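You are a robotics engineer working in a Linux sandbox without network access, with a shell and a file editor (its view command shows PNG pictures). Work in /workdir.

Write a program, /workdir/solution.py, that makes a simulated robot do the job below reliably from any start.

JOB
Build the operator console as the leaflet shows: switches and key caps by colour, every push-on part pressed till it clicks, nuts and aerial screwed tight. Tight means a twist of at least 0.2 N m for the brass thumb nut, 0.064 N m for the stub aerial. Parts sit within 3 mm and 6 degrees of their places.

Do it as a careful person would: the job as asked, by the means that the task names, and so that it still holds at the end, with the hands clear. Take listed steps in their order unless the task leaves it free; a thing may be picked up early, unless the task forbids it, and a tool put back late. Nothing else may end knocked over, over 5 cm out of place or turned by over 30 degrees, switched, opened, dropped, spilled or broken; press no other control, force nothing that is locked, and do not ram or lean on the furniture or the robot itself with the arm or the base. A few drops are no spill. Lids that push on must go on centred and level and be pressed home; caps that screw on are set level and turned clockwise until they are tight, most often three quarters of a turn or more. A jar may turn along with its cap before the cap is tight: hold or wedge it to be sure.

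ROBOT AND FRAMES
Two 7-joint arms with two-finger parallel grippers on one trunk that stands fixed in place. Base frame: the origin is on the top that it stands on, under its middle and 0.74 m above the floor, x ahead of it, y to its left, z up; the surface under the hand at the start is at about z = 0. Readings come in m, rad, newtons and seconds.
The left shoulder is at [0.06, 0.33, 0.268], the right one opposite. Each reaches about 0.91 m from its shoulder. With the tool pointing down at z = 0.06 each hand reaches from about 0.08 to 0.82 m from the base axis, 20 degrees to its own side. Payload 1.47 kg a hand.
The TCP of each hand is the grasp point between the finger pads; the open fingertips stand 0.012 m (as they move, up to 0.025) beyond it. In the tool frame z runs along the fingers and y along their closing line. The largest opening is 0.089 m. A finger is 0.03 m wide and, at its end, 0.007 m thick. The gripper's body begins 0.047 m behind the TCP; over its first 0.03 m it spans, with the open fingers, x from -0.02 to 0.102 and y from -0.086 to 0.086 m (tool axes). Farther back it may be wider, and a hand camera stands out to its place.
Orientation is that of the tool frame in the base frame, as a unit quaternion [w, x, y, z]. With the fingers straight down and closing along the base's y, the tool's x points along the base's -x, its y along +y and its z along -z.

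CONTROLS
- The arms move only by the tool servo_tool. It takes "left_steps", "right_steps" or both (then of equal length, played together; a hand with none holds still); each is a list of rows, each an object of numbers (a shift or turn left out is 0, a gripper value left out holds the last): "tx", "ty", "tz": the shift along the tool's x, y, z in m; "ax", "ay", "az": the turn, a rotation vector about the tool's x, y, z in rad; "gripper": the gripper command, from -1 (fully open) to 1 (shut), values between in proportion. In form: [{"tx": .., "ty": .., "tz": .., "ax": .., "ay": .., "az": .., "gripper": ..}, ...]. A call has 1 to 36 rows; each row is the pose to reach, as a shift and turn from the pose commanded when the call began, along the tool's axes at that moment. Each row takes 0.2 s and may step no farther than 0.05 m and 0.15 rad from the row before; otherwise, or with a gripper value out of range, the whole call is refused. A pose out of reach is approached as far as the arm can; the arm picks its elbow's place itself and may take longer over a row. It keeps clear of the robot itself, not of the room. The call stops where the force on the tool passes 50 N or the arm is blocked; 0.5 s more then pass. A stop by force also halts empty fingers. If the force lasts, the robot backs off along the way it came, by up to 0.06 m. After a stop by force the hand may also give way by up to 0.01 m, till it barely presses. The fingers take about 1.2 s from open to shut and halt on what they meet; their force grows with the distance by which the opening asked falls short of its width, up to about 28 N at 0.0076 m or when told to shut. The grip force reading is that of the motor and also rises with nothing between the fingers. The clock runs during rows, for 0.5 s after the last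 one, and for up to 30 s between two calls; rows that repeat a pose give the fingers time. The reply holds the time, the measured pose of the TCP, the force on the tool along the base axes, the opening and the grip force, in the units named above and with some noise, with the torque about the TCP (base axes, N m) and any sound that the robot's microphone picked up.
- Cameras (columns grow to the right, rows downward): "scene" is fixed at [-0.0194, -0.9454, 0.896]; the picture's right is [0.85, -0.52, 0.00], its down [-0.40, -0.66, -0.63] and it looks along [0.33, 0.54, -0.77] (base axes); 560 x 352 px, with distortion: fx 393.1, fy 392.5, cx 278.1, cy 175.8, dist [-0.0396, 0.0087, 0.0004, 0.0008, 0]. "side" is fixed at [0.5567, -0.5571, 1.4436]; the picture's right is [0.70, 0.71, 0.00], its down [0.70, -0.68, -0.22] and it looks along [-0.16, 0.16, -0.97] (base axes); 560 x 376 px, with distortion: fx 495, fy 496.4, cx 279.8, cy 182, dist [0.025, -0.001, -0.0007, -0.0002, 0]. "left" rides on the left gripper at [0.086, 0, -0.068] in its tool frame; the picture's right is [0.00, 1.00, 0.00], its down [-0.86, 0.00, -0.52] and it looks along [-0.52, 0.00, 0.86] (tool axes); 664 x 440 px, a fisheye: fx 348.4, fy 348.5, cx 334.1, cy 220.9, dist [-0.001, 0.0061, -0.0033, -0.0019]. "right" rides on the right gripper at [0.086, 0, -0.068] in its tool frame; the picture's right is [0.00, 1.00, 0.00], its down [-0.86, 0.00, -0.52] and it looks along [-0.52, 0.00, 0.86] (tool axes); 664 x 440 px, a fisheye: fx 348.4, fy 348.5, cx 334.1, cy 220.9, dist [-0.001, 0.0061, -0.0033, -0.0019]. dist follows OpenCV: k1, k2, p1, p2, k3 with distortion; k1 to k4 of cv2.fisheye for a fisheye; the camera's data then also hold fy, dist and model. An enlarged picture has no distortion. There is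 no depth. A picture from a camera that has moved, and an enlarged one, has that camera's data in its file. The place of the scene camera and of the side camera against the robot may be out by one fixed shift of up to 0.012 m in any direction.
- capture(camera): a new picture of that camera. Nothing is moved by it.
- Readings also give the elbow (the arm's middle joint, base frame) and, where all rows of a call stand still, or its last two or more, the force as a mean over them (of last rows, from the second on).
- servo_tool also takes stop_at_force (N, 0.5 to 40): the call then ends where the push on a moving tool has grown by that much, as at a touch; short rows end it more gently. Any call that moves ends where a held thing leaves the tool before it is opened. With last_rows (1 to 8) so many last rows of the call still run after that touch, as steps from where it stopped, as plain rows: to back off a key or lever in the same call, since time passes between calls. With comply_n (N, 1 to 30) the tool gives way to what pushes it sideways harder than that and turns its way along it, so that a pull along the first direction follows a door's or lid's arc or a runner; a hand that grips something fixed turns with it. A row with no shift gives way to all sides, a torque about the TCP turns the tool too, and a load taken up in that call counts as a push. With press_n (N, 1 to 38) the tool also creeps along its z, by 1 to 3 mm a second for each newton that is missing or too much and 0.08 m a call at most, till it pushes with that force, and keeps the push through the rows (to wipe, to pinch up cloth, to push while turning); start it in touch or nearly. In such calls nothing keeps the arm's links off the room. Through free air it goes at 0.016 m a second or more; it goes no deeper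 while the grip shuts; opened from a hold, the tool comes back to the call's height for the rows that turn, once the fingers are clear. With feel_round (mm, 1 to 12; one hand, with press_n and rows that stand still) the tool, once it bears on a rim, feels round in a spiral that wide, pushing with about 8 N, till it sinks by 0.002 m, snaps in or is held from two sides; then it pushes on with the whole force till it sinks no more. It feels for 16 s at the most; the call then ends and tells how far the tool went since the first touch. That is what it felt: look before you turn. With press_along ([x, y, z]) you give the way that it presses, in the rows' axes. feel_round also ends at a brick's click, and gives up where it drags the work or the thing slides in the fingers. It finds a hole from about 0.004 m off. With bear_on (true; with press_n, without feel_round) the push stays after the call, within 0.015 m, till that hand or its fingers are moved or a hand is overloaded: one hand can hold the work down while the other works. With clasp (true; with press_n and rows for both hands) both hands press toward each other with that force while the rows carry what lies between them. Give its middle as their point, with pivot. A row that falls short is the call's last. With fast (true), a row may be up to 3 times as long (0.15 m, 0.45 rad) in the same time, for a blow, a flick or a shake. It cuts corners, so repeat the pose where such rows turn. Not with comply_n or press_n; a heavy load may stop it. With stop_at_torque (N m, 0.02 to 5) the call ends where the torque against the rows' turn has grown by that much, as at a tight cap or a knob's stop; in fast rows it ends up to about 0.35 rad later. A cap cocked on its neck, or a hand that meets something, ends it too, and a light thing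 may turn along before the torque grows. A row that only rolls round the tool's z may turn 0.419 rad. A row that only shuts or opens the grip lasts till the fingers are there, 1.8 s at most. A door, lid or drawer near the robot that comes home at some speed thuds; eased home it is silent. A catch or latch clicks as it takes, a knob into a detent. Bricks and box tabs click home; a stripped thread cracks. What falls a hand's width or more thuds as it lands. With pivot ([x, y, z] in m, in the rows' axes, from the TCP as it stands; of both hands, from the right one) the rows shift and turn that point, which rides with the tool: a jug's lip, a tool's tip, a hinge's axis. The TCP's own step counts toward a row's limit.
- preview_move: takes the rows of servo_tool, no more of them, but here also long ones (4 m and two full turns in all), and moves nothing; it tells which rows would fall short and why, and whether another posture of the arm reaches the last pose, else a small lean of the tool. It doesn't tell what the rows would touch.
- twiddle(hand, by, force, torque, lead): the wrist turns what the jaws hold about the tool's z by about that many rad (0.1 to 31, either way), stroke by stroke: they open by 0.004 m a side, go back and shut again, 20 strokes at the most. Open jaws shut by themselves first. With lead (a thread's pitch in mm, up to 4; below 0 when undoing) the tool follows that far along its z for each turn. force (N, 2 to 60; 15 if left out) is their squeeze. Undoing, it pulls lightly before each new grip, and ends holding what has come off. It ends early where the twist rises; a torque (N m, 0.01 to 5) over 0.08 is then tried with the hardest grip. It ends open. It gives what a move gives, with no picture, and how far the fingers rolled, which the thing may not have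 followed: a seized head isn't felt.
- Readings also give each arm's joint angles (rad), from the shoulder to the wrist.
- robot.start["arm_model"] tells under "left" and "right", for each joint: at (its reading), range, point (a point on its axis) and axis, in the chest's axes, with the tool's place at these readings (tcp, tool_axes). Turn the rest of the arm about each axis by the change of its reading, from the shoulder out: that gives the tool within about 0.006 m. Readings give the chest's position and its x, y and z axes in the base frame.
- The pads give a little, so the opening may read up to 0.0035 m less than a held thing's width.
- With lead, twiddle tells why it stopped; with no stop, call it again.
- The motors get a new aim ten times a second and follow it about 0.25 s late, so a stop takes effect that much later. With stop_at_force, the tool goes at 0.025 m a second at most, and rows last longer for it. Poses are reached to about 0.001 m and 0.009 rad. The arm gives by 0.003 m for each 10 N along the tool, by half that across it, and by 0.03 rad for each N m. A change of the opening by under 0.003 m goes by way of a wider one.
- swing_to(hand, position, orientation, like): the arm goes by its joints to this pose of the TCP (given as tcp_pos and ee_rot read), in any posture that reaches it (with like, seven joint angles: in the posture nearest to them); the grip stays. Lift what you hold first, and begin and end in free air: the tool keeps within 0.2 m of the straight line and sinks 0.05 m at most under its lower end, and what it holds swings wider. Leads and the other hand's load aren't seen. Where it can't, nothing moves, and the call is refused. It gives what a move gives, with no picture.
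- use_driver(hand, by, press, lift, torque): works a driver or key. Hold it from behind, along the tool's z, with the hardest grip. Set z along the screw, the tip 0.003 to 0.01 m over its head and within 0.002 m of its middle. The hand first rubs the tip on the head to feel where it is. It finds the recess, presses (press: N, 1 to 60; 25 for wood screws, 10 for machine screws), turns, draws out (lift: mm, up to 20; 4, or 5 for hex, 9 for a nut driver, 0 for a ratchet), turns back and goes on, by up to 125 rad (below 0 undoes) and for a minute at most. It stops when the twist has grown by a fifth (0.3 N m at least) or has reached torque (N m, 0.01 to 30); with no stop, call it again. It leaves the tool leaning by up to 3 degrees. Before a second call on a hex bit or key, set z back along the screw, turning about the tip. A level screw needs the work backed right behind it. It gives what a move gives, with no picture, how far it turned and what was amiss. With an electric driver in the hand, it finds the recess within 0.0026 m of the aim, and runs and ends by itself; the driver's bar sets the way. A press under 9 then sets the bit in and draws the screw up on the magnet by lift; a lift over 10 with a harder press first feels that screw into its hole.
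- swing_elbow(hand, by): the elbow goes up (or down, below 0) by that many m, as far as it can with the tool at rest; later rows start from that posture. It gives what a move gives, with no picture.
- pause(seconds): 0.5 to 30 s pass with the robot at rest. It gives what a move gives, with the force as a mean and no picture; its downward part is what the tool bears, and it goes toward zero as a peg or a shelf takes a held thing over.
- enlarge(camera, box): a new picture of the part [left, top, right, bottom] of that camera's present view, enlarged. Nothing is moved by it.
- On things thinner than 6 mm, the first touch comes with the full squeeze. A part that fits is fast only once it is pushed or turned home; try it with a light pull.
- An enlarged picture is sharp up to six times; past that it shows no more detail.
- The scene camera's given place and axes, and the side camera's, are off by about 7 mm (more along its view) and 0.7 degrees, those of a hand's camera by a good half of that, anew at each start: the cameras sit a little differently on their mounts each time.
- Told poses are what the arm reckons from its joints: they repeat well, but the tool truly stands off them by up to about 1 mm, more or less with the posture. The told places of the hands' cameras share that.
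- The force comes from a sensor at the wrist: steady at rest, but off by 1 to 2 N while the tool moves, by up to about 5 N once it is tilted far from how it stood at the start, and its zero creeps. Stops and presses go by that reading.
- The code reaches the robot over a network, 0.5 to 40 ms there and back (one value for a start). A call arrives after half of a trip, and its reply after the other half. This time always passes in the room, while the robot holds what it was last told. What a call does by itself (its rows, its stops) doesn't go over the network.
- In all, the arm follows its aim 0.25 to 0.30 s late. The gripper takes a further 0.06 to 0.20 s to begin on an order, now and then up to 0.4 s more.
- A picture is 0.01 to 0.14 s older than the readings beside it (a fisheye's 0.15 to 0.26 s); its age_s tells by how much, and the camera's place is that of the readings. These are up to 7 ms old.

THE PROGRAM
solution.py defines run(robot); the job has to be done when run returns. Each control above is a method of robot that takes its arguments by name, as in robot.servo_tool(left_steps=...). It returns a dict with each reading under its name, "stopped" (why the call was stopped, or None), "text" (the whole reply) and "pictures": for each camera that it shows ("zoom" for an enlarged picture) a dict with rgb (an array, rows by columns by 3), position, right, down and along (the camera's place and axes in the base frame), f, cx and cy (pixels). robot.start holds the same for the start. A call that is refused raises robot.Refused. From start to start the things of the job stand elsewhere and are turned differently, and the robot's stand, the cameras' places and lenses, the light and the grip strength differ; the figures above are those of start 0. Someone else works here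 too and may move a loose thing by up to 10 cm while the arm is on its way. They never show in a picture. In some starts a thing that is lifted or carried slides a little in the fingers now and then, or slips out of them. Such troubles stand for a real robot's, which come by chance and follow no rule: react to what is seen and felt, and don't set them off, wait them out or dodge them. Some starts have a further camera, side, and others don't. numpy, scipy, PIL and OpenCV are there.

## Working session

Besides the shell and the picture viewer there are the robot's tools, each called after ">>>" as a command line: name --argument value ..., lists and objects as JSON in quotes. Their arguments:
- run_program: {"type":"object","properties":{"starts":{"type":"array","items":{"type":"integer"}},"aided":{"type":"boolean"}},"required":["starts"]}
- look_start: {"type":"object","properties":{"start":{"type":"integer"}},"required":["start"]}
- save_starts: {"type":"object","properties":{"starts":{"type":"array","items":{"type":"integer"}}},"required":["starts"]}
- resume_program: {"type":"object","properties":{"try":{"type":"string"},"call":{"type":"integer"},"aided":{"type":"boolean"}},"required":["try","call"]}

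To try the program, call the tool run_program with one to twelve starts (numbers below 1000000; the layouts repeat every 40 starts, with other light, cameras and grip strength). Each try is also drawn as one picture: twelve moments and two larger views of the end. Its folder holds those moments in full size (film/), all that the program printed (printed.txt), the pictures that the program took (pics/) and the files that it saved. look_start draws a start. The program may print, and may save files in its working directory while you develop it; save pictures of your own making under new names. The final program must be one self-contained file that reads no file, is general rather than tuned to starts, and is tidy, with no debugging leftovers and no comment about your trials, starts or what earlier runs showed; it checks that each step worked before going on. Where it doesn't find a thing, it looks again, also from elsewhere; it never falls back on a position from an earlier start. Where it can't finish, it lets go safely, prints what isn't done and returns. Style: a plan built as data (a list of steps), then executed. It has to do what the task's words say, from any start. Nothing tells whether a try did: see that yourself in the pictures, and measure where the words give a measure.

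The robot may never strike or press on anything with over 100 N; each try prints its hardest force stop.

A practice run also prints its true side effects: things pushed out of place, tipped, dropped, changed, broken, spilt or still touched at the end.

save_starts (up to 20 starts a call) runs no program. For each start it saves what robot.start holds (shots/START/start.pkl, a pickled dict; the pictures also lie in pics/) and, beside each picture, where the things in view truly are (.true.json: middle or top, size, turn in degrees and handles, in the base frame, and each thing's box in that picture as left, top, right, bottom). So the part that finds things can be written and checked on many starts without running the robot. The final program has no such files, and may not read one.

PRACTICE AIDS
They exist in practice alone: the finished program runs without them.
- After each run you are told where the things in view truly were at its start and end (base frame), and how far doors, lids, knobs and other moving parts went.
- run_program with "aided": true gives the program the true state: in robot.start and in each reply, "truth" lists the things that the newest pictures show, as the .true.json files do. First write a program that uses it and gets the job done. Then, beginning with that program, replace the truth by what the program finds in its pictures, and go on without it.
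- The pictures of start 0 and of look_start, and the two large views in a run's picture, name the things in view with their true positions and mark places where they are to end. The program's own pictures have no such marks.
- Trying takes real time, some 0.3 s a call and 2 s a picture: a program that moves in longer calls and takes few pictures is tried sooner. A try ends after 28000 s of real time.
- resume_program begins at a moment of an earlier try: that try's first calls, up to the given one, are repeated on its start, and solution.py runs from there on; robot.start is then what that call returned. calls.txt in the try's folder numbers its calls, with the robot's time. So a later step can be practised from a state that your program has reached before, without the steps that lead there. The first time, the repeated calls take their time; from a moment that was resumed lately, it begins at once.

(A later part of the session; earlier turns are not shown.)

>>> run_program --starts '[0]' --aided true

```text
start 0: the program ran to its end; ended at 1 s after 7 calls; force stops 0; side effects: none; picture: runs/003_start0/film.png
truly, at the start (base frame, m): battery pack middle [0.507, -0.023, 0.01], turned -110.0 degrees; circuit board middle [0.275, -0.595, 0.009], turned -92.0 degrees; face plate middle [0.212, -0.014, 0.009], turned -23.0 degrees; rumble motor middle [0.421, -0.129, 0.011], turned -118.0 degrees; brass thumb nut middle [0.526, 0.077, 0.008], turned -148.0 degrees; rumble motor middle [0.487, -0.37, 0.011], turned 29.0 degrees; brass thumb nut middle [0.486, -0.212, 0.008], turned -102.0 degrees; joystick module middle [0.487, -0.096, 0.018], turned -63.0 degrees; joystick grip middle [0.15, -0.621, 0.019], turned 28.0 degrees; encoder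 module middle [0.351, -0.779, 0.017], turned -2.0 degrees; speed knob middle [0.382, -0.717, 0.008], turned 0.0 degrees; green key switch middle [0.349, -0.598, 0.016], turned -99.0 degrees; green key cap middle [0.376, -0.48, 0.007], turned -55.0 degrees; yellow key switch middle [0.415, -0.505, 0.016], turned -87.0 degrees; yellow key cap middle [0.523, -0.603, 0.007], turned -67.0 degrees; blue key switch middle [0.446, -0.604, 0.016], turned -102.0 degrees
truly, at the end (base frame, m): battery pack middle [0.507, -0.023, 0.01], turned -110.0 degrees; circuit board middle [0.275, -0.595, 0.009], turned -92.0 degrees; face plate middle [0.212, -0.014, 0.009], turned -23.0 degrees; rumble motor middle [0.421, -0.129, 0.011], turned -118.0 degrees; brass thumb nut middle [0.526, 0.077, 0.008], turned -148.0 degrees; rumble motor middle [0.487, -0.37, 0.011], turned 29.0 degrees; brass thumb nut middle [0.486, -0.212, 0.008], turned -102.0 degrees; joystick module middle [0.487, -0.096, 0.018], turned -63.0 degrees; joystick grip middle [0.15, -0.621, 0.019], turned 28.0 degrees; encoder module middle [0.351, -0.779, 0.017], turned -2.0 degrees; speed knob middle [0.382, -0.717, 0.008], turned 0.0 degrees; green key switch middle [0.349, -0.598, 0.016], turned -99.0 degrees; green key cap middle [0.376, -0.48, 0.007], turned -55.0 degrees; yellow key switch middle [0.415, -0.505, 0.016], turned -87.0 degrees; yellow key cap middle [0.523, -0.603, 0.007], turned -67.0 degrees; blue key switch middle [0.446, -0.604, 0.016], turned -102.0 degrees
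w a turn about the tool's z of": [1.745, -6.283], 'chest position': [0.0, -0.0002, 0.2681], 'chest axes': [[1.0, 0.0, 0.0], [0.0, 1.0, 0.0], [0.0, 0.0, 1.0]], 'truth': [{'name': 'battery pack', 'centre': [0.507, -0.023, 0.01], 'size': [0.05, 0.032, 0.019], 'yaw': -110.0, 'tilt': 0, 'foot_top_z': [0.0, 0.019]}, {'name': 'circuit board', 'centre': [0.275, -0.595, 0.009], 'size': [0.2, 0.08, 0.017], 'yaw': -92.0, 'tilt': 0, 'foot_top_z': [0.0, 0.017]}, {'name': 'face plate', 'centre': [0.212, -0.014, 0.009], 'size': [0.26, 0.16, 0.017], 'yaw': -23.0, 'tilt': 0, 'foot_top_z': [0.0, 0.017]}, {'name': 'rumble motor', 'centre': [0.421, -0.129, 0.011], 'size': [0.02, 0.02, 0.022], 'yaw': -118.0, 'tilt': 0, 'foot_top_z': [0.0, 0.022]}, {'name': 'brass thumb nut', 'centre': [0.526, 0.077, 0.008], 'size': [0.026, 0.026, 0.016], 'yaw': -148.0, 'tilt': 0, 'foot_top_z': [0.0, 0.016]}, {'name': 'rumble motor', 'centre': [0.487, -0.37, 0.011], 'size': [0.02, 0.02, 0.022], 'yaw': 29.0, 'tilt': 0, 'foot_top_z': [0.0, 0.022]}, {'name': 'brass thumb nut', 'centre': [0.486, -0.212, 0.008], 'size': [0.026, 0.026, 0.016], 'yaw': -102.0, 'tilt': 0, 'foot_top_z': [0.0, 0.016]}, {'name': 'joystick module', 'centre': [0.487, -0.096, 0.018], 'size': [0.028, 0.028, 0.036], 'yaw': -63.0, 'tilt': 0, 'foot_top_z': [0.0, 0.036]}, {'name': 'joystick grip', 'centre': [0.15, -0.621, 0.019], 'size': [0.025, 0.025, 0.037], 'yaw': 28.0, 'tilt': 0, 'foot_top_z': [0.0, 0.037]}, {'name': 'encoder module', 'centre': [0.351, -0.779, 0.017], 'size': [0.019, 0.019, 0.033], 'yaw': -2.0, 'tilt': 0, 'foot_top_z': [0.0, 0.033]}, {'name': 'speed knob', 'centre': [0.382, -0.717, 0.008], 'size': [0.028, 0.028, 0.016], 'yaw': 0.0, 'tilt': 0, 'foot_top_z': [0.0, 0.016]}, {'name': 'green key switch', 'centre': [0.349, -0.598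, 0.016], 'size': [0.015, 0.015, 0.031], 'yaw': -99.0, 'tilt': 0, 'foot_top_z': [0.0, 0.031]}, {'name': 'green key cap', 'centre': [0.376, -0.48, 0.007], 'size': [0.02, 0.02, 0.013], 'yaw': -55.0, 'tilt': 0, 'foot_top_z': [0.0, 0.013]}, {'name': 'yellow key switch', 'centre': [0.415, -0.505, 0.016], 'size': [0.015, 0.015, 0.031], 'yaw': -87.0, 'tilt': 0, 'foot_top_z': [0.0, 0.031]}, {'name': 'yellow key cap', 'centre': [0.523, -0.603, 0.007], 'size': [0.02, 0.02, 0.013], 'yaw': -67.0, 'tilt': 0, 'foot_top_z': [0.0, 0.013]}, {'name': 'blue key switch', 'centre': [0.446, -0.604, 0.016], 'size': [0.015, 0.015, 0.031], 'yaw': -102.0, 'tilt': 0, 'foot_top_z': [0.0, 0.031]}], 'pictures': None} []
```

```bash
cd /workdir; ls -R runs | head -60; cut -c1-1500 runs/003_start0/printed.txt; cat runs/003_start0/calls.txt
```

```text
runs:
003_start0

runs/003_start0:
calls.txt
film
film.png
pics
printed.txt
solution.py

runs/003_start0/film:
00_0s.png
01_0s.png
02_0s.png
03_0s.png
04_0s.png
05_0s.png
06_1s.png
07_1s.png
08_1s.png
09_1s.png
10_1s.png
11_1s.png

runs/003_start0/pics:
000_left.json
000_left.png
000_right.json
000_right.png
000_scene.json
000_scene.png
000_side.json
000_side.png
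001_zoom.json
001_zoom.png
002_zoom.json
002_zoom.png
003_zoom.json
003_zoom.png
004_zoom.json
004_zoom.png
005_zoom.json
005_zoom.png
006_zoom.json
006_zoom.png
/workdir/runs/003_start0 3.13.15 (main, Aug  5 2026, 12:25:43) [GCC 15.3.0] ['.link', 'solution.py', 'printed.txt', 'pics']
['Refused', 'start']
[{"name": "battery pack", "centre": [0.507, -0.023, 0.01], "size": [0.05, 0.032, 0.019], "yaw": -110.0, "tilt": 0, "foot_top_z": [0.0, 0.019]}, {"name": "circuit board", "centre": [0.275, -0.595, 0.009], "size": [0.2, 0.08, 0.017], "yaw": -92.0, "tilt": 0, "foot_top_z": [0.0, 0.017]}, {"name": "face plate", "centre": [0.212, -0.014, 0.009], "size": [0.26, 0.16, 0.017], "yaw": -23.0, "tilt": 0, "foot_top_z": [0.0, 0.017]}, {"name": "rumble motor", "centre": [0.421, -0.129, 0.011], "size": [0.02, 0.02, 0.022], "yaw": -118.0, "tilt": 0, "foot_top_z": [0.0, 0.022]}, {"name": "brass thumb nut", "centre": [0.526, 0.077, 0.008], "size": [0.026, 0.026, 0.016], "yaw": -148.0, "tilt": 0, "foot_top_z": [0.0, 0.016]}, {"name": "rumble motor", "centre": [0.487, -0.37, 0.011], "size": [0.02, 0.02, 0.022], "yaw": 29.0, "tilt": 0, "foot_top_z": [0.0, 0.022]}, {"name": "brass thumb nut", "centre": [0.486, -0.212, 0.008], "size": [0.026, 0.026, 0.016], "yaw": -102.0, "tilt": 0, "foot_top_z": [0.0, 0.016]}, {"name": "joystick module", "centre": [0.487, -0.096, 0.018], "size": [0.028, 0.028, 0.036], "yaw": -63.0, "tilt": 0, "foot_top_z": [0.0, 0.036]}, {"name": "joystick grip", "centre": [0.15, -0.621, 0.019], "size": [0.025, 0.025, 0.037], "yaw": 28.0, "tilt": 0, "foot_top_z": [0.0, 0.037]}, {"name": "encoder module", "centre": [0.351, -0.779, 0.017], "size": [0.019, 0.019, 0.033], "yaw": -2.0, "tilt": 0, "foot_top_z": [0.0, 0.033]}, {"name": "speed knob", "centre": [0.382, -0.717, 0.008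], "siz
1.56 times; it has an f, cx and cy of its own
{'position': array([ 0.2573, -0.4414,  0.4169]), 'right': array([0.006 , 1.    , 0.0039]), 'down': array([ 0.8555, -0.0071,  0.5177]), 'along': array([ 5.178e-01,  3.000e-04, -8.555e-01]), 'f': 544.0, 'cx': 184.8, 'cy': 87.1, 'age_s': 0.209} (664, 664, 3)
{'position': array([-0.0194, -0.9454,  0.896 ]), 'right': array([ 0.8532, -0.5216,  0.    ]), 'down': array([-0.403 , -0.6592, -0.6349]), 'along': array([ 0.3312,  0.5417, -0.7726]), 'f': 733.7, 'cx': 111.1, 'cy': 294.9, 'age_s': 0.019} (350, 560, 3)
{'position': array([ 0.5567, -0.5571,  1.4436]), 'right': array([0.6997, 0.7145, 0.    ]), 'down': array([ 0.6962, -0.6818, -0.2245]), 'along': array([-0.1604,  0.1571, -0.9745]), 'f': 1244.9, 'cx': 78.7, 'cy': -20.1, 'age_s': 0.046} (375, 560, 3)
time_s: 0.9
left_tcp_pos: [0.4616, -0.0343, 0.2185]
left_ee_rot: [0.0, -0.001, 1.0, 0.0]
left_ft_force: [0.1, -0.2, -0.2]
left_ft_torque: [0.03, 0.02, 0.0]
left_gripper_width: 0.0887
left_grasp_force: 0.0
left_joint angles: [0.616, 0.25, 0.134, 1.758, -0.037, 1.138, -2.379]
left_elbow: [0.156, 0.2531, 0.5391]
right_tcp_pos: [0.3446, -0.4416, 0.3585]
right_ee_rot: [0.001, 0.004, 1.0, 0.002]
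right_ft_force: [0.2, 0.1, -0.2]
right_ft_torque: [-0.01, 0.03, -0.01]
right_gripper_width: 0.0887
right_grasp_force: 0.0
right_joint angles: [-0.913, -0.632, 0.363, 2.182, 0.215, 1.56, 2.532]
right_elbow: [-0.0069, -0.2131, 0.533]
right joints allow a turn about the tool's z of: [1.745, -6.283]
chest position: [0.0, -0.0002, 0.2681]
chest axes: [[1.0, 0.0, 0.0], [0.0, 1.0, 0.0], [0.0, 0.0, 1.0]]
{'stopped': None, 'text': None, 'time_s': 0.9, 'left_tcp_pos': [0.4616, -0.0343, 0.2185], 'left_ee_rot': [0.0, -0.001, 1.0, 0.0], 'left_ft_force': [0.1, -0.2, -0.2], 'left_ft_torque': [0.03, 0.02, 0.0], 'left_gripper_width': 0.0887, 'left_grasp_force': 0.0, 'left_joint angles': [0.616, 0.25, 0.134, 1.758, -0.037, 1.138, -2.379], 'left_elbow': [0.156, 0.2531, 0.5391], 'right_tcp_pos': [0.3446, -0.4416, 0.3585], 'right_ee_rot': [0.001, 0.004, 1.0, 0.002], 'right_ft_force': [0.2, 0.1, -0.2], 'right_ft_torque': [-0.01, 0.03, -0.01], 'right_gripper_width': 0.0887, 'right_grasp_force': 0.0, 'right_joint angles': [-0.913, -0.632, 0.363, 2.182, 0.215, 1.56, 2.532], 'right_elbow': [-0.0069, -0.2131, 0.533], "right joints allow a turn about the tool's z of": [1.745, -6.283], 'chest position': [0.0, -0.0002, 0.2681], 'chest axes': [[1.0, 0.0, 0.0], [0.0, 1.0, 0.0], [0.0, 0.0, 1.0]], 'truth': [{'name': 'battery pack', 'centre': [0.507, -0.023, 0.01], 'size': [0.05, 0.032, 0.019], 'yaw': -110.0, 'tilt': 0, 'foot_top_z': [0.0, 0.019]}, {'name': 'circuit board', 'centre': [0.275, -0.595, 0.009], 'size': [0.2, 0.08, 0.017], 'yaw': -92.0, 'tilt': 0, 'foot_top_z': [0.0, 0.017]}, {'name': 'face plate', 'centre': [0.212, -0.014, 0.009], 'size': [0.26, 0.16, 0.017], 'yaw': -23.0, 'tilt': 0, 'foot_top_z': [0.0, 0.017]}, {'name': 'rumble motor', 'centre': [0.421, -0.129, 0.011], 'size': [0.02, 0.02, 0.022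], 'yaw': -118.0, 'tilt': 0, 'foot_top_z': [0.0, 0.022]}, {'name': 'brass thumb nut', 'centre':
1 0.0 s enlarge
2 0.1 s enlarge
3 0.1 s enlarge
4 0.1 s enlarge
5 0.1 s enlarge
6 0.1 s enlarge
7 0.9 s servo_tool
```

View /workdir/runs/003_start0/film.png

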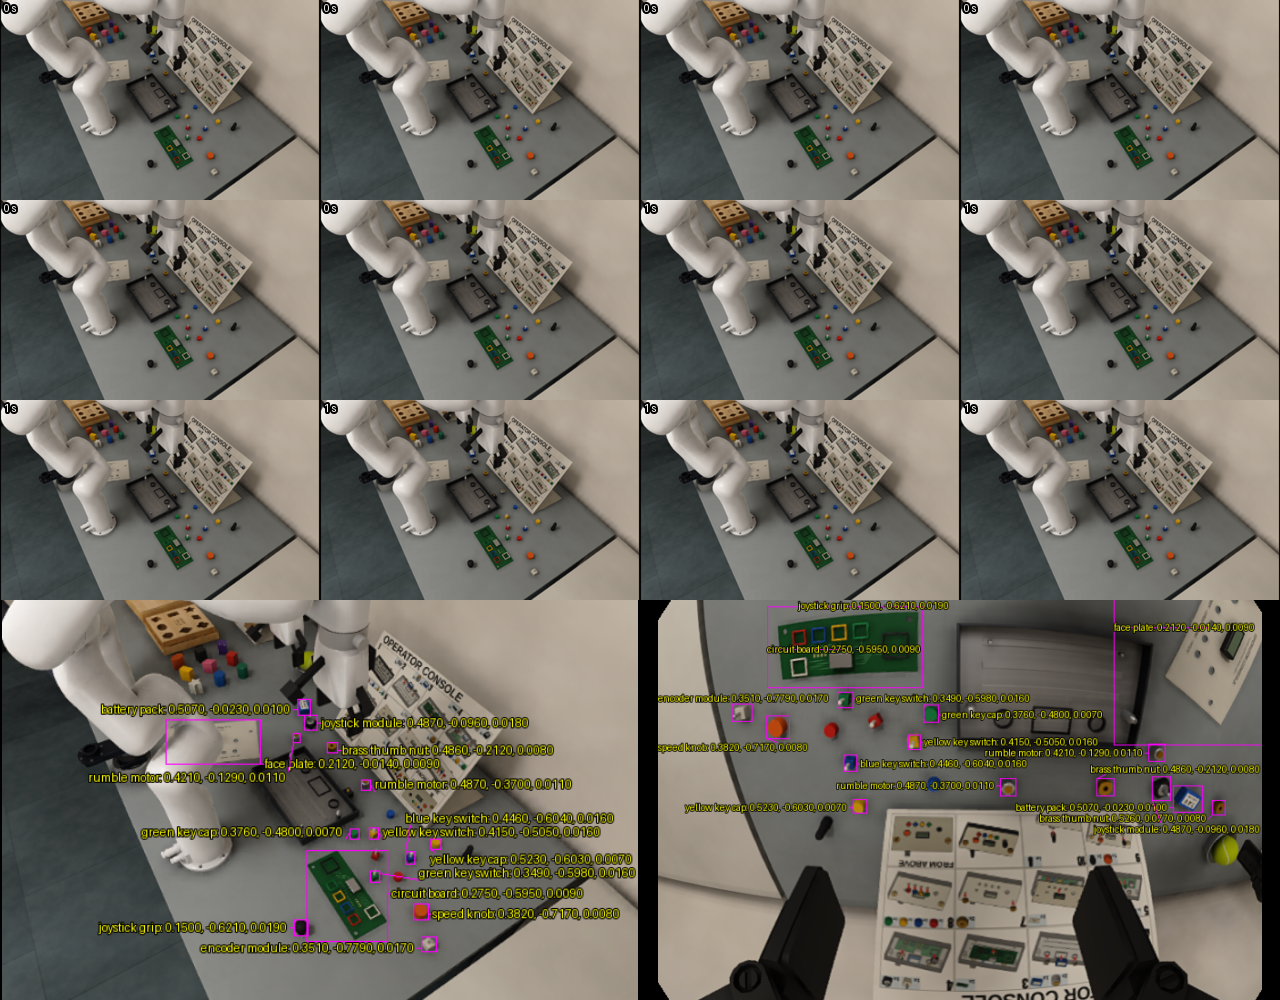

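```bash
cd /workdir; python3 - <<'E'
import cv2,numpy as np
p='runs/003_start0/pics/'
a=[cv2.imread(p+f'00{i}_zoom.png') for i in range(1,7)]
print([x.shape for x in a])
a[0]=a[0][::-1,::-1]
cv2.imwrite('tmp/a.png',np.vstack([np.hstack([a[0],a[3]]),np.hstack([a[4],a[5]])]))
E
cat runs/003_start0/pics/00[4-6]_zoom.json
```

```text
[(664, 664, 3), (350, 560, 3), (375, 560, 3), (664, 664, 3), (664, 664, 3), (664, 664, 3)]
{"position": [0.2573, -0.4415, 0.4169], "right": [0.006, 1.0, 0.0038], "down": [0.8555, -0.0071, 0.5177], "along": [0.5178, 0.0002, -0.8555], "f": 704.7, "cx": 32.6, "cy": 667.9, "age_s": 0.202}{"position": [0.2573, -0.4415, 0.4169], "right": [0.006, 1.0, 0.0038], "down": [0.8555, -0.0071, 0.5177], "along": [0.5178, 0.0002, -0.8555], "f": 829.8, "cx": 748.4, "cy": 837.9, "age_s": 0.198}{"position": [0.2573, -0.4415, 0.4169], "right": [0.006, 1.0, 0.0038], "down": [0.8555, -0.0071, 0.5177], "along": [0.5178, 0.0002, -0.8555], "f": 688.4, "cx": 691.9, "cy": 429.4, "age_s": 0.218}
```

View /workdir/tmp/a.png

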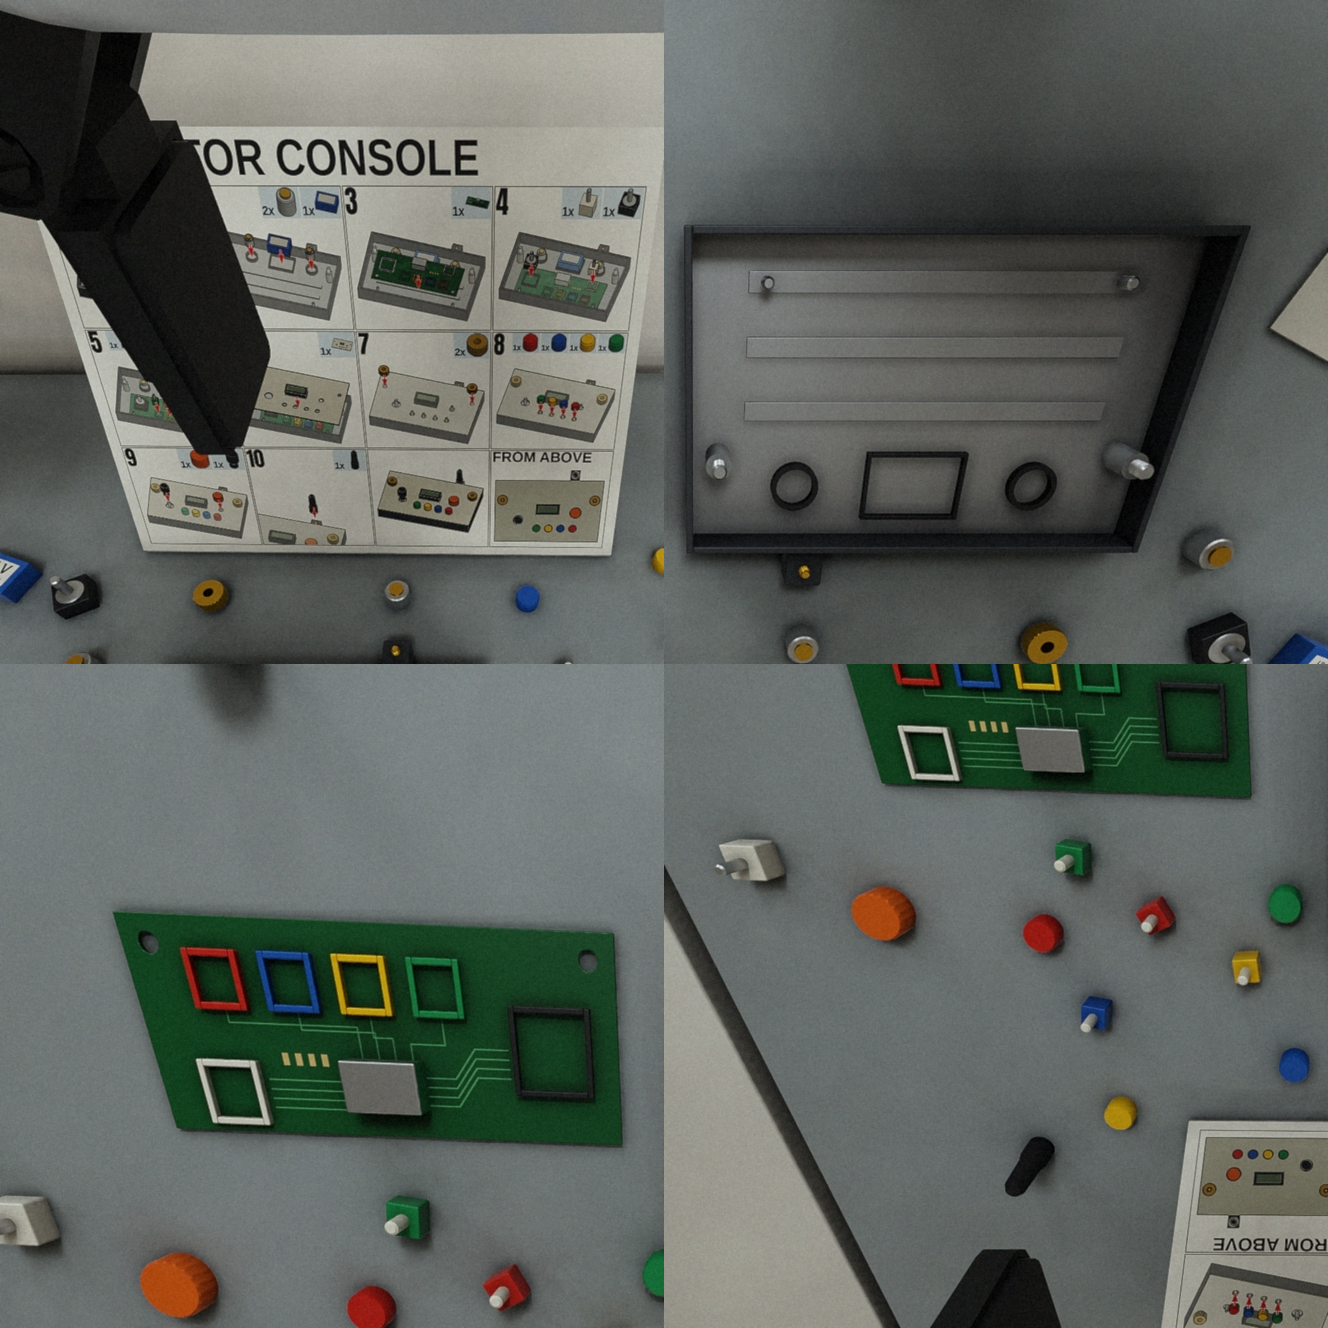

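```bash
cd /workdir; cat > solution.py <<'E'
import numpy as np, cv2
def proj(p,P):
    d=np.array(P)-p['position']; x=np.array([d@p['right'],d@p['down'],d@p['along']])
    return cv2.fisheye.projectPoints(x.reshape(1,1,3),np.zeros(3),np.zeros(3),np.array([[p['f'],0,p['cx']],[0,p['fy'],p['cy']],[0,0,1]]),np.array(p['dist']))[0].ravel()
def run(robot):
    # tool x=-X, y=+Y, z=-Z
    robot.servo_tool(left_steps=[{'ty':0.04*i,'tz':-0.02*i} for i in range(1,5)])
    r=robot.servo_tool(right_steps=[{'ty':0.03*i,'tx':-0.02*i,'ay':-0.05*i} for i in range(1,5)])
    print(r['text'])
    r=robot.capture(camera='right')
    print(r['text'])
    robot.enlarge(camera='right',box=[150,100,520,440])
E
```

```text
(no output)
```

>>> run_program --starts '[0]'

```text
start 0: the program ran to its end; ended at 4 s after 4 calls; force stops 0; side effects: none; picture: runs/004_start0/film.png
truly, at the start (base frame, m): battery pack middle [0.507, -0.023, 0.01], turned -110.0 degrees; circuit board middle [0.275, -0.595, 0.009], turned -92.0 degrees; face plate middle [0.212, -0.014, 0.009], turned -23.0 degrees; rumble motor middle [0.421, -0.129, 0.011], turned -118.0 degrees; brass thumb nut middle [0.526, 0.077, 0.008], turned -148.0 degrees; rumble motor middle [0.487, -0.37, 0.011], turned 29.0 degrees; brass thumb nut middle [0.486, -0.212, 0.008], turned -102.0 degrees; joystick module middle [0.487, -0.096, 0.018], turned -63.0 degrees; joystick grip middle [0.15, -0.621, 0.019], turned 28.0 degrees; encoder module middle [0.351, -0.779, 0.017], turned -2.0 degrees; speed knob middle [0.382, -0.717, 0.008], turned 0.0 degrees; green key switch middle [0.349, -0.598, 0.016], turned -99.0 degrees; green key cap middle [0.376, -0.48, 0.007], turned -55.0 degrees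; yellow key switch middle [0.415, -0.505, 0.016], turned -87.0 degrees; yellow key cap middle [0.523, -0.603, 0.007], turned -67.0 degrees; blue key switch middle [0.446, -0.604, 0.016], turned -102.0 degrees
truly, at the end (base frame, m): battery pack middle [0.507, -0.023, 0.01], turned -110.0 degrees; circuit board middle [0.275, -0.595, 0.009], turned -92.0 degrees; face plate middle [0.212, -0.014, 0.009], turned -23.0 degrees; rumble motor middle [0.421, -0.129, 0.011], turned -118.0 degrees; brass thumb nut middle [0.526, 0.077, 0.008], turned -148.0 degrees; rumble motor middle [0.487, -0.37, 0.011], turned 29.0 degrees; brass thumb nut middle [0.486, -0.212, 0.008], turned -102.0 degrees; joystick module middle [0.487, -0.096, 0.018], turned -63.0 degrees; joystick grip middle [0.15, -0.621, 0.019], turned 28.0 degrees; encoder module middle [0.351, -0.779, 0.017], turned -2.0 degrees; speed knob middle [0.382, -0.717, 0.008], turned 0.0 degrees; green key switch middle [0.349, -0.598, 0.016], turned -99.0 degrees; green key cap middle [0.376, -0.48, 0.007], turned -55.0 degrees; yellow key switch middle [0.415, -0.505, 0.016], turned -87.0 degrees; yellow key cap middle [0.523, -0.603, 0.007], turned -67.0 degrees; blue key switch middle [0.446, -0.604, 0.016], turned -102.0 degrees
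time_s: 3.7
left_tcp_pos: [0.4612, 0.125, 0.2986]
left_ee_rot: [0.0, -0.001, 1.0, 0.0]
left_ft_force: [0.0, -0.2, 0.0]
left_ft_torque: [0.02, 0.01, 0.0]
left_gripper_width: 0.0887
left_grasp_force: 0.1
left_joint angles: [0.445, -0.096, 0.026, 1.944, 0.002, 1.293, -2.67]
left_elbow: [0.081, 0.318, 0.5651]
right_tcp_pos: [0.4255, -0.3218, 0.3492]
right_ee_rot: [0.098, 0.004, 0.995, -0.001]
right_ft_force: [-0.1, -0.3, 0.1]
right_ft_torque: [0.03, 0.02, 0.0]
right_gripper_width: 0.0887
right_grasp_force: 0.0
right_joint angles: [-0.815, -0.698, 0.586, 2.231, 0.433, 1.34, 2.779]
right_elbow: [-0.0249, -0.1969, 0.521]
right joints allow a turn about the tool's z of: [0.873, -6.283]
chest position: [0.0, -0.0002, 0.2681]
chest axes: [[1.0, 0.0, 0.0], [0.0, 1.0, 0.0], [0.0, 0.0, 1.0]]
taken
```

```bash
cd /workdir; ls runs/004_start0/pics; python3 - <<'E'
import cv2,numpy as np,glob
p='runs/004_start0/pics/'
a=cv2.imread(sorted(glob.glob(p+'*_right.png'))[-1]); b=cv2.imread(sorted(glob.glob(p+'*_zoom.png'))[-1])
cv2.imwrite('tmp/a.png',np.vstack([a,b[::-1,::-1]]))
E
```

```text
000_left.json
000_left.png
000_right.json
000_right.png
000_scene.json
000_scene.png
000_side.json
000_side.png
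003_right.json
003_right.png
004_zoom.json
004_zoom.png
```

View /workdir/tmp/a.png

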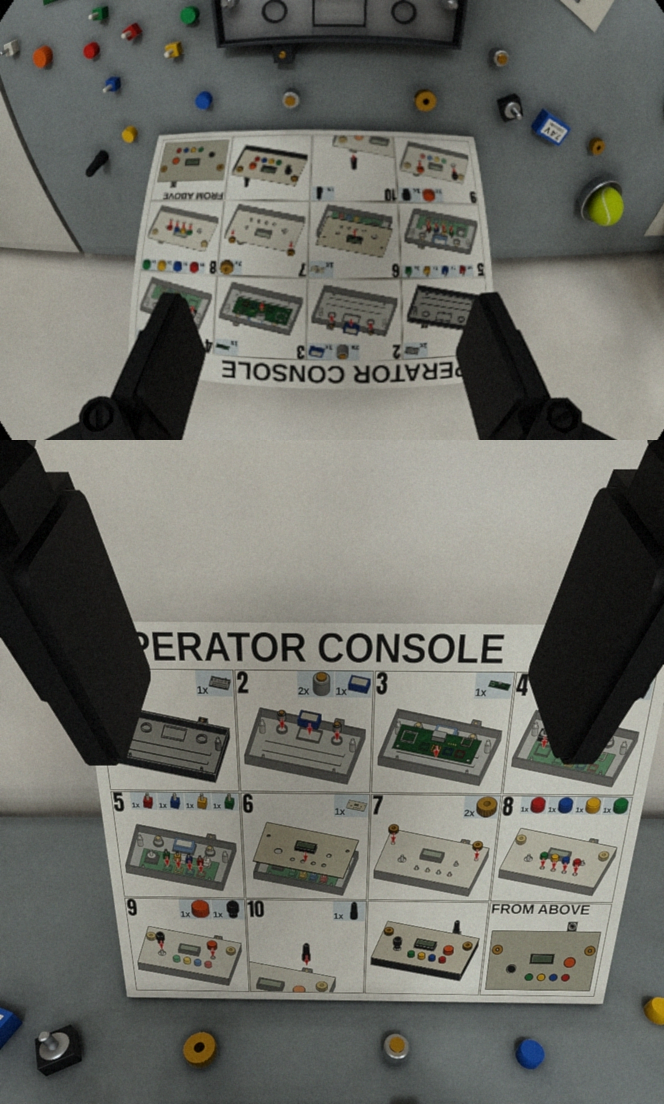

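```bash
cd /workdir; cat > solution.py <<'E'
import numpy as np, cv2
def run(robot):
    robot.servo_tool(left_steps=[{'ty':0.04*i,'tz':-0.02*i} for i in range(1,5)])
    r=robot.servo_tool(right_steps=[{'ty':0.03*i,'tx':-0.02*i,'ay':-0.05*i} for i in range(1,5)])
    for (y0,y1,xs) in [(135,205,[158,232,311,393,478]),(200,282,[146,226,309,396,488])]:
        for i in (3,2,1,0):
            robot.enlarge(camera='right',box=[xs[i],y0,xs[i+1],y1])
    r=robot.servo_tool(right_steps=[{'ay':-0.08*i,'tx':-0.005*i} for i in range(1,4)])
    r=robot.capture(camera='right')
    for (y0,y1,xs) in [(185,275,[135,220,309,398,490])]:
        for i in (3,2,1,0):
            robot.enlarge(camera='right',box=[xs[i],y0,xs[i+1],y1])
E
```

```text
(no output)
```

>>> run_program --starts '[0]'

```text
start 0: the program ran to its end; ended at 5 s after 16 calls; force stops 0; side effects: none; picture: runs/005_start0/film.png
truly, at the start (base frame, m): battery pack middle [0.507, -0.023, 0.01], turned -110.0 degrees; circuit board middle [0.275, -0.595, 0.009], turned -92.0 degrees; face plate middle [0.212, -0.014, 0.009], turned -23.0 degrees; rumble motor middle [0.421, -0.129, 0.011], turned -118.0 degrees; brass thumb nut middle [0.526, 0.077, 0.008], turned -148.0 degrees; rumble motor middle [0.487, -0.37, 0.011], turned 29.0 degrees; brass thumb nut middle [0.486, -0.212, 0.008], turned -102.0 degrees; joystick module middle [0.487, -0.096, 0.018], turned -63.0 degrees; joystick grip middle [0.15, -0.621, 0.019], turned 28.0 degrees; encoder module middle [0.351, -0.779, 0.017], turned -2.0 degrees; speed knob middle [0.382, -0.717, 0.008], turned 0.0 degrees; green key switch middle [0.349, -0.598, 0.016], turned -99.0 degrees; green key cap middle [0.376, -0.48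, 0.007], turned -55.0 degrees; yellow key switch middle [0.415, -0.505, 0.016], turned -87.0 degrees; yellow key cap middle [0.523, -0.603, 0.007], turned -67.0 degrees; blue key switch middle [0.446, -0.604, 0.016], turned -102.0 degrees
truly, at the end (base frame, m): battery pack middle [0.507, -0.023, 0.01], turned -110.0 degrees; circuit board middle [0.275, -0.595, 0.009], turned -92.0 degrees; face plate middle [0.212, -0.014, 0.009], turned -23.0 degrees; rumble motor middle [0.421, -0.129, 0.011], turned -118.0 degrees; brass thumb nut middle [0.526, 0.077, 0.008], turned -148.0 degrees; rumble motor middle [0.487, -0.37, 0.011], turned 29.0 degrees; brass thumb nut middle [0.486, -0.212, 0.008], turned -102.0 degrees; joystick module middle [0.487, -0.096, 0.018], turned -63.0 degrees; joystick grip middle [0.15, -0.621, 0.019], turned 28.0 degrees; encoder module middle [0.351, -0.779, 0.017], turned -2.0 degrees; speed knob middle [0.382, -0.717, 0.008], turned 0.0 degrees; green key switch middle [0.349, -0.598, 0.016], turned -99.0 degrees; green key cap middle [0.376, -0.48, 0.007], turned -55.0 degrees; yellow key switch middle [0.415, -0.505, 0.016], turned -87.0 degrees; yellow key cap middle [0.523, -0.603, 0.007], turned -67.0 degrees; blue key switch middle [0.446, -0.604, 0.016], turned -102.0 degrees
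```

```bash
cd /workdir; python3 - <<'E'
import cv2,numpy as np,glob
p='runs/005_start0/pics/'
z=[cv2.imread(f)[::-1,::-1] for f in sorted(glob.glob(p+'*_zoom.png'))]
print(len(z))
def g(z): return np.vstack([np.hstack(z[:2]),np.hstack(z[2:4])])
cv2.imwrite('tmp/a.png',g(z[8:]));cv2.imwrite('tmp/b.png',g(z[4:8]));cv2.imwrite('tmp/c.png',g(z[:4]))
E
```

```text
12
```

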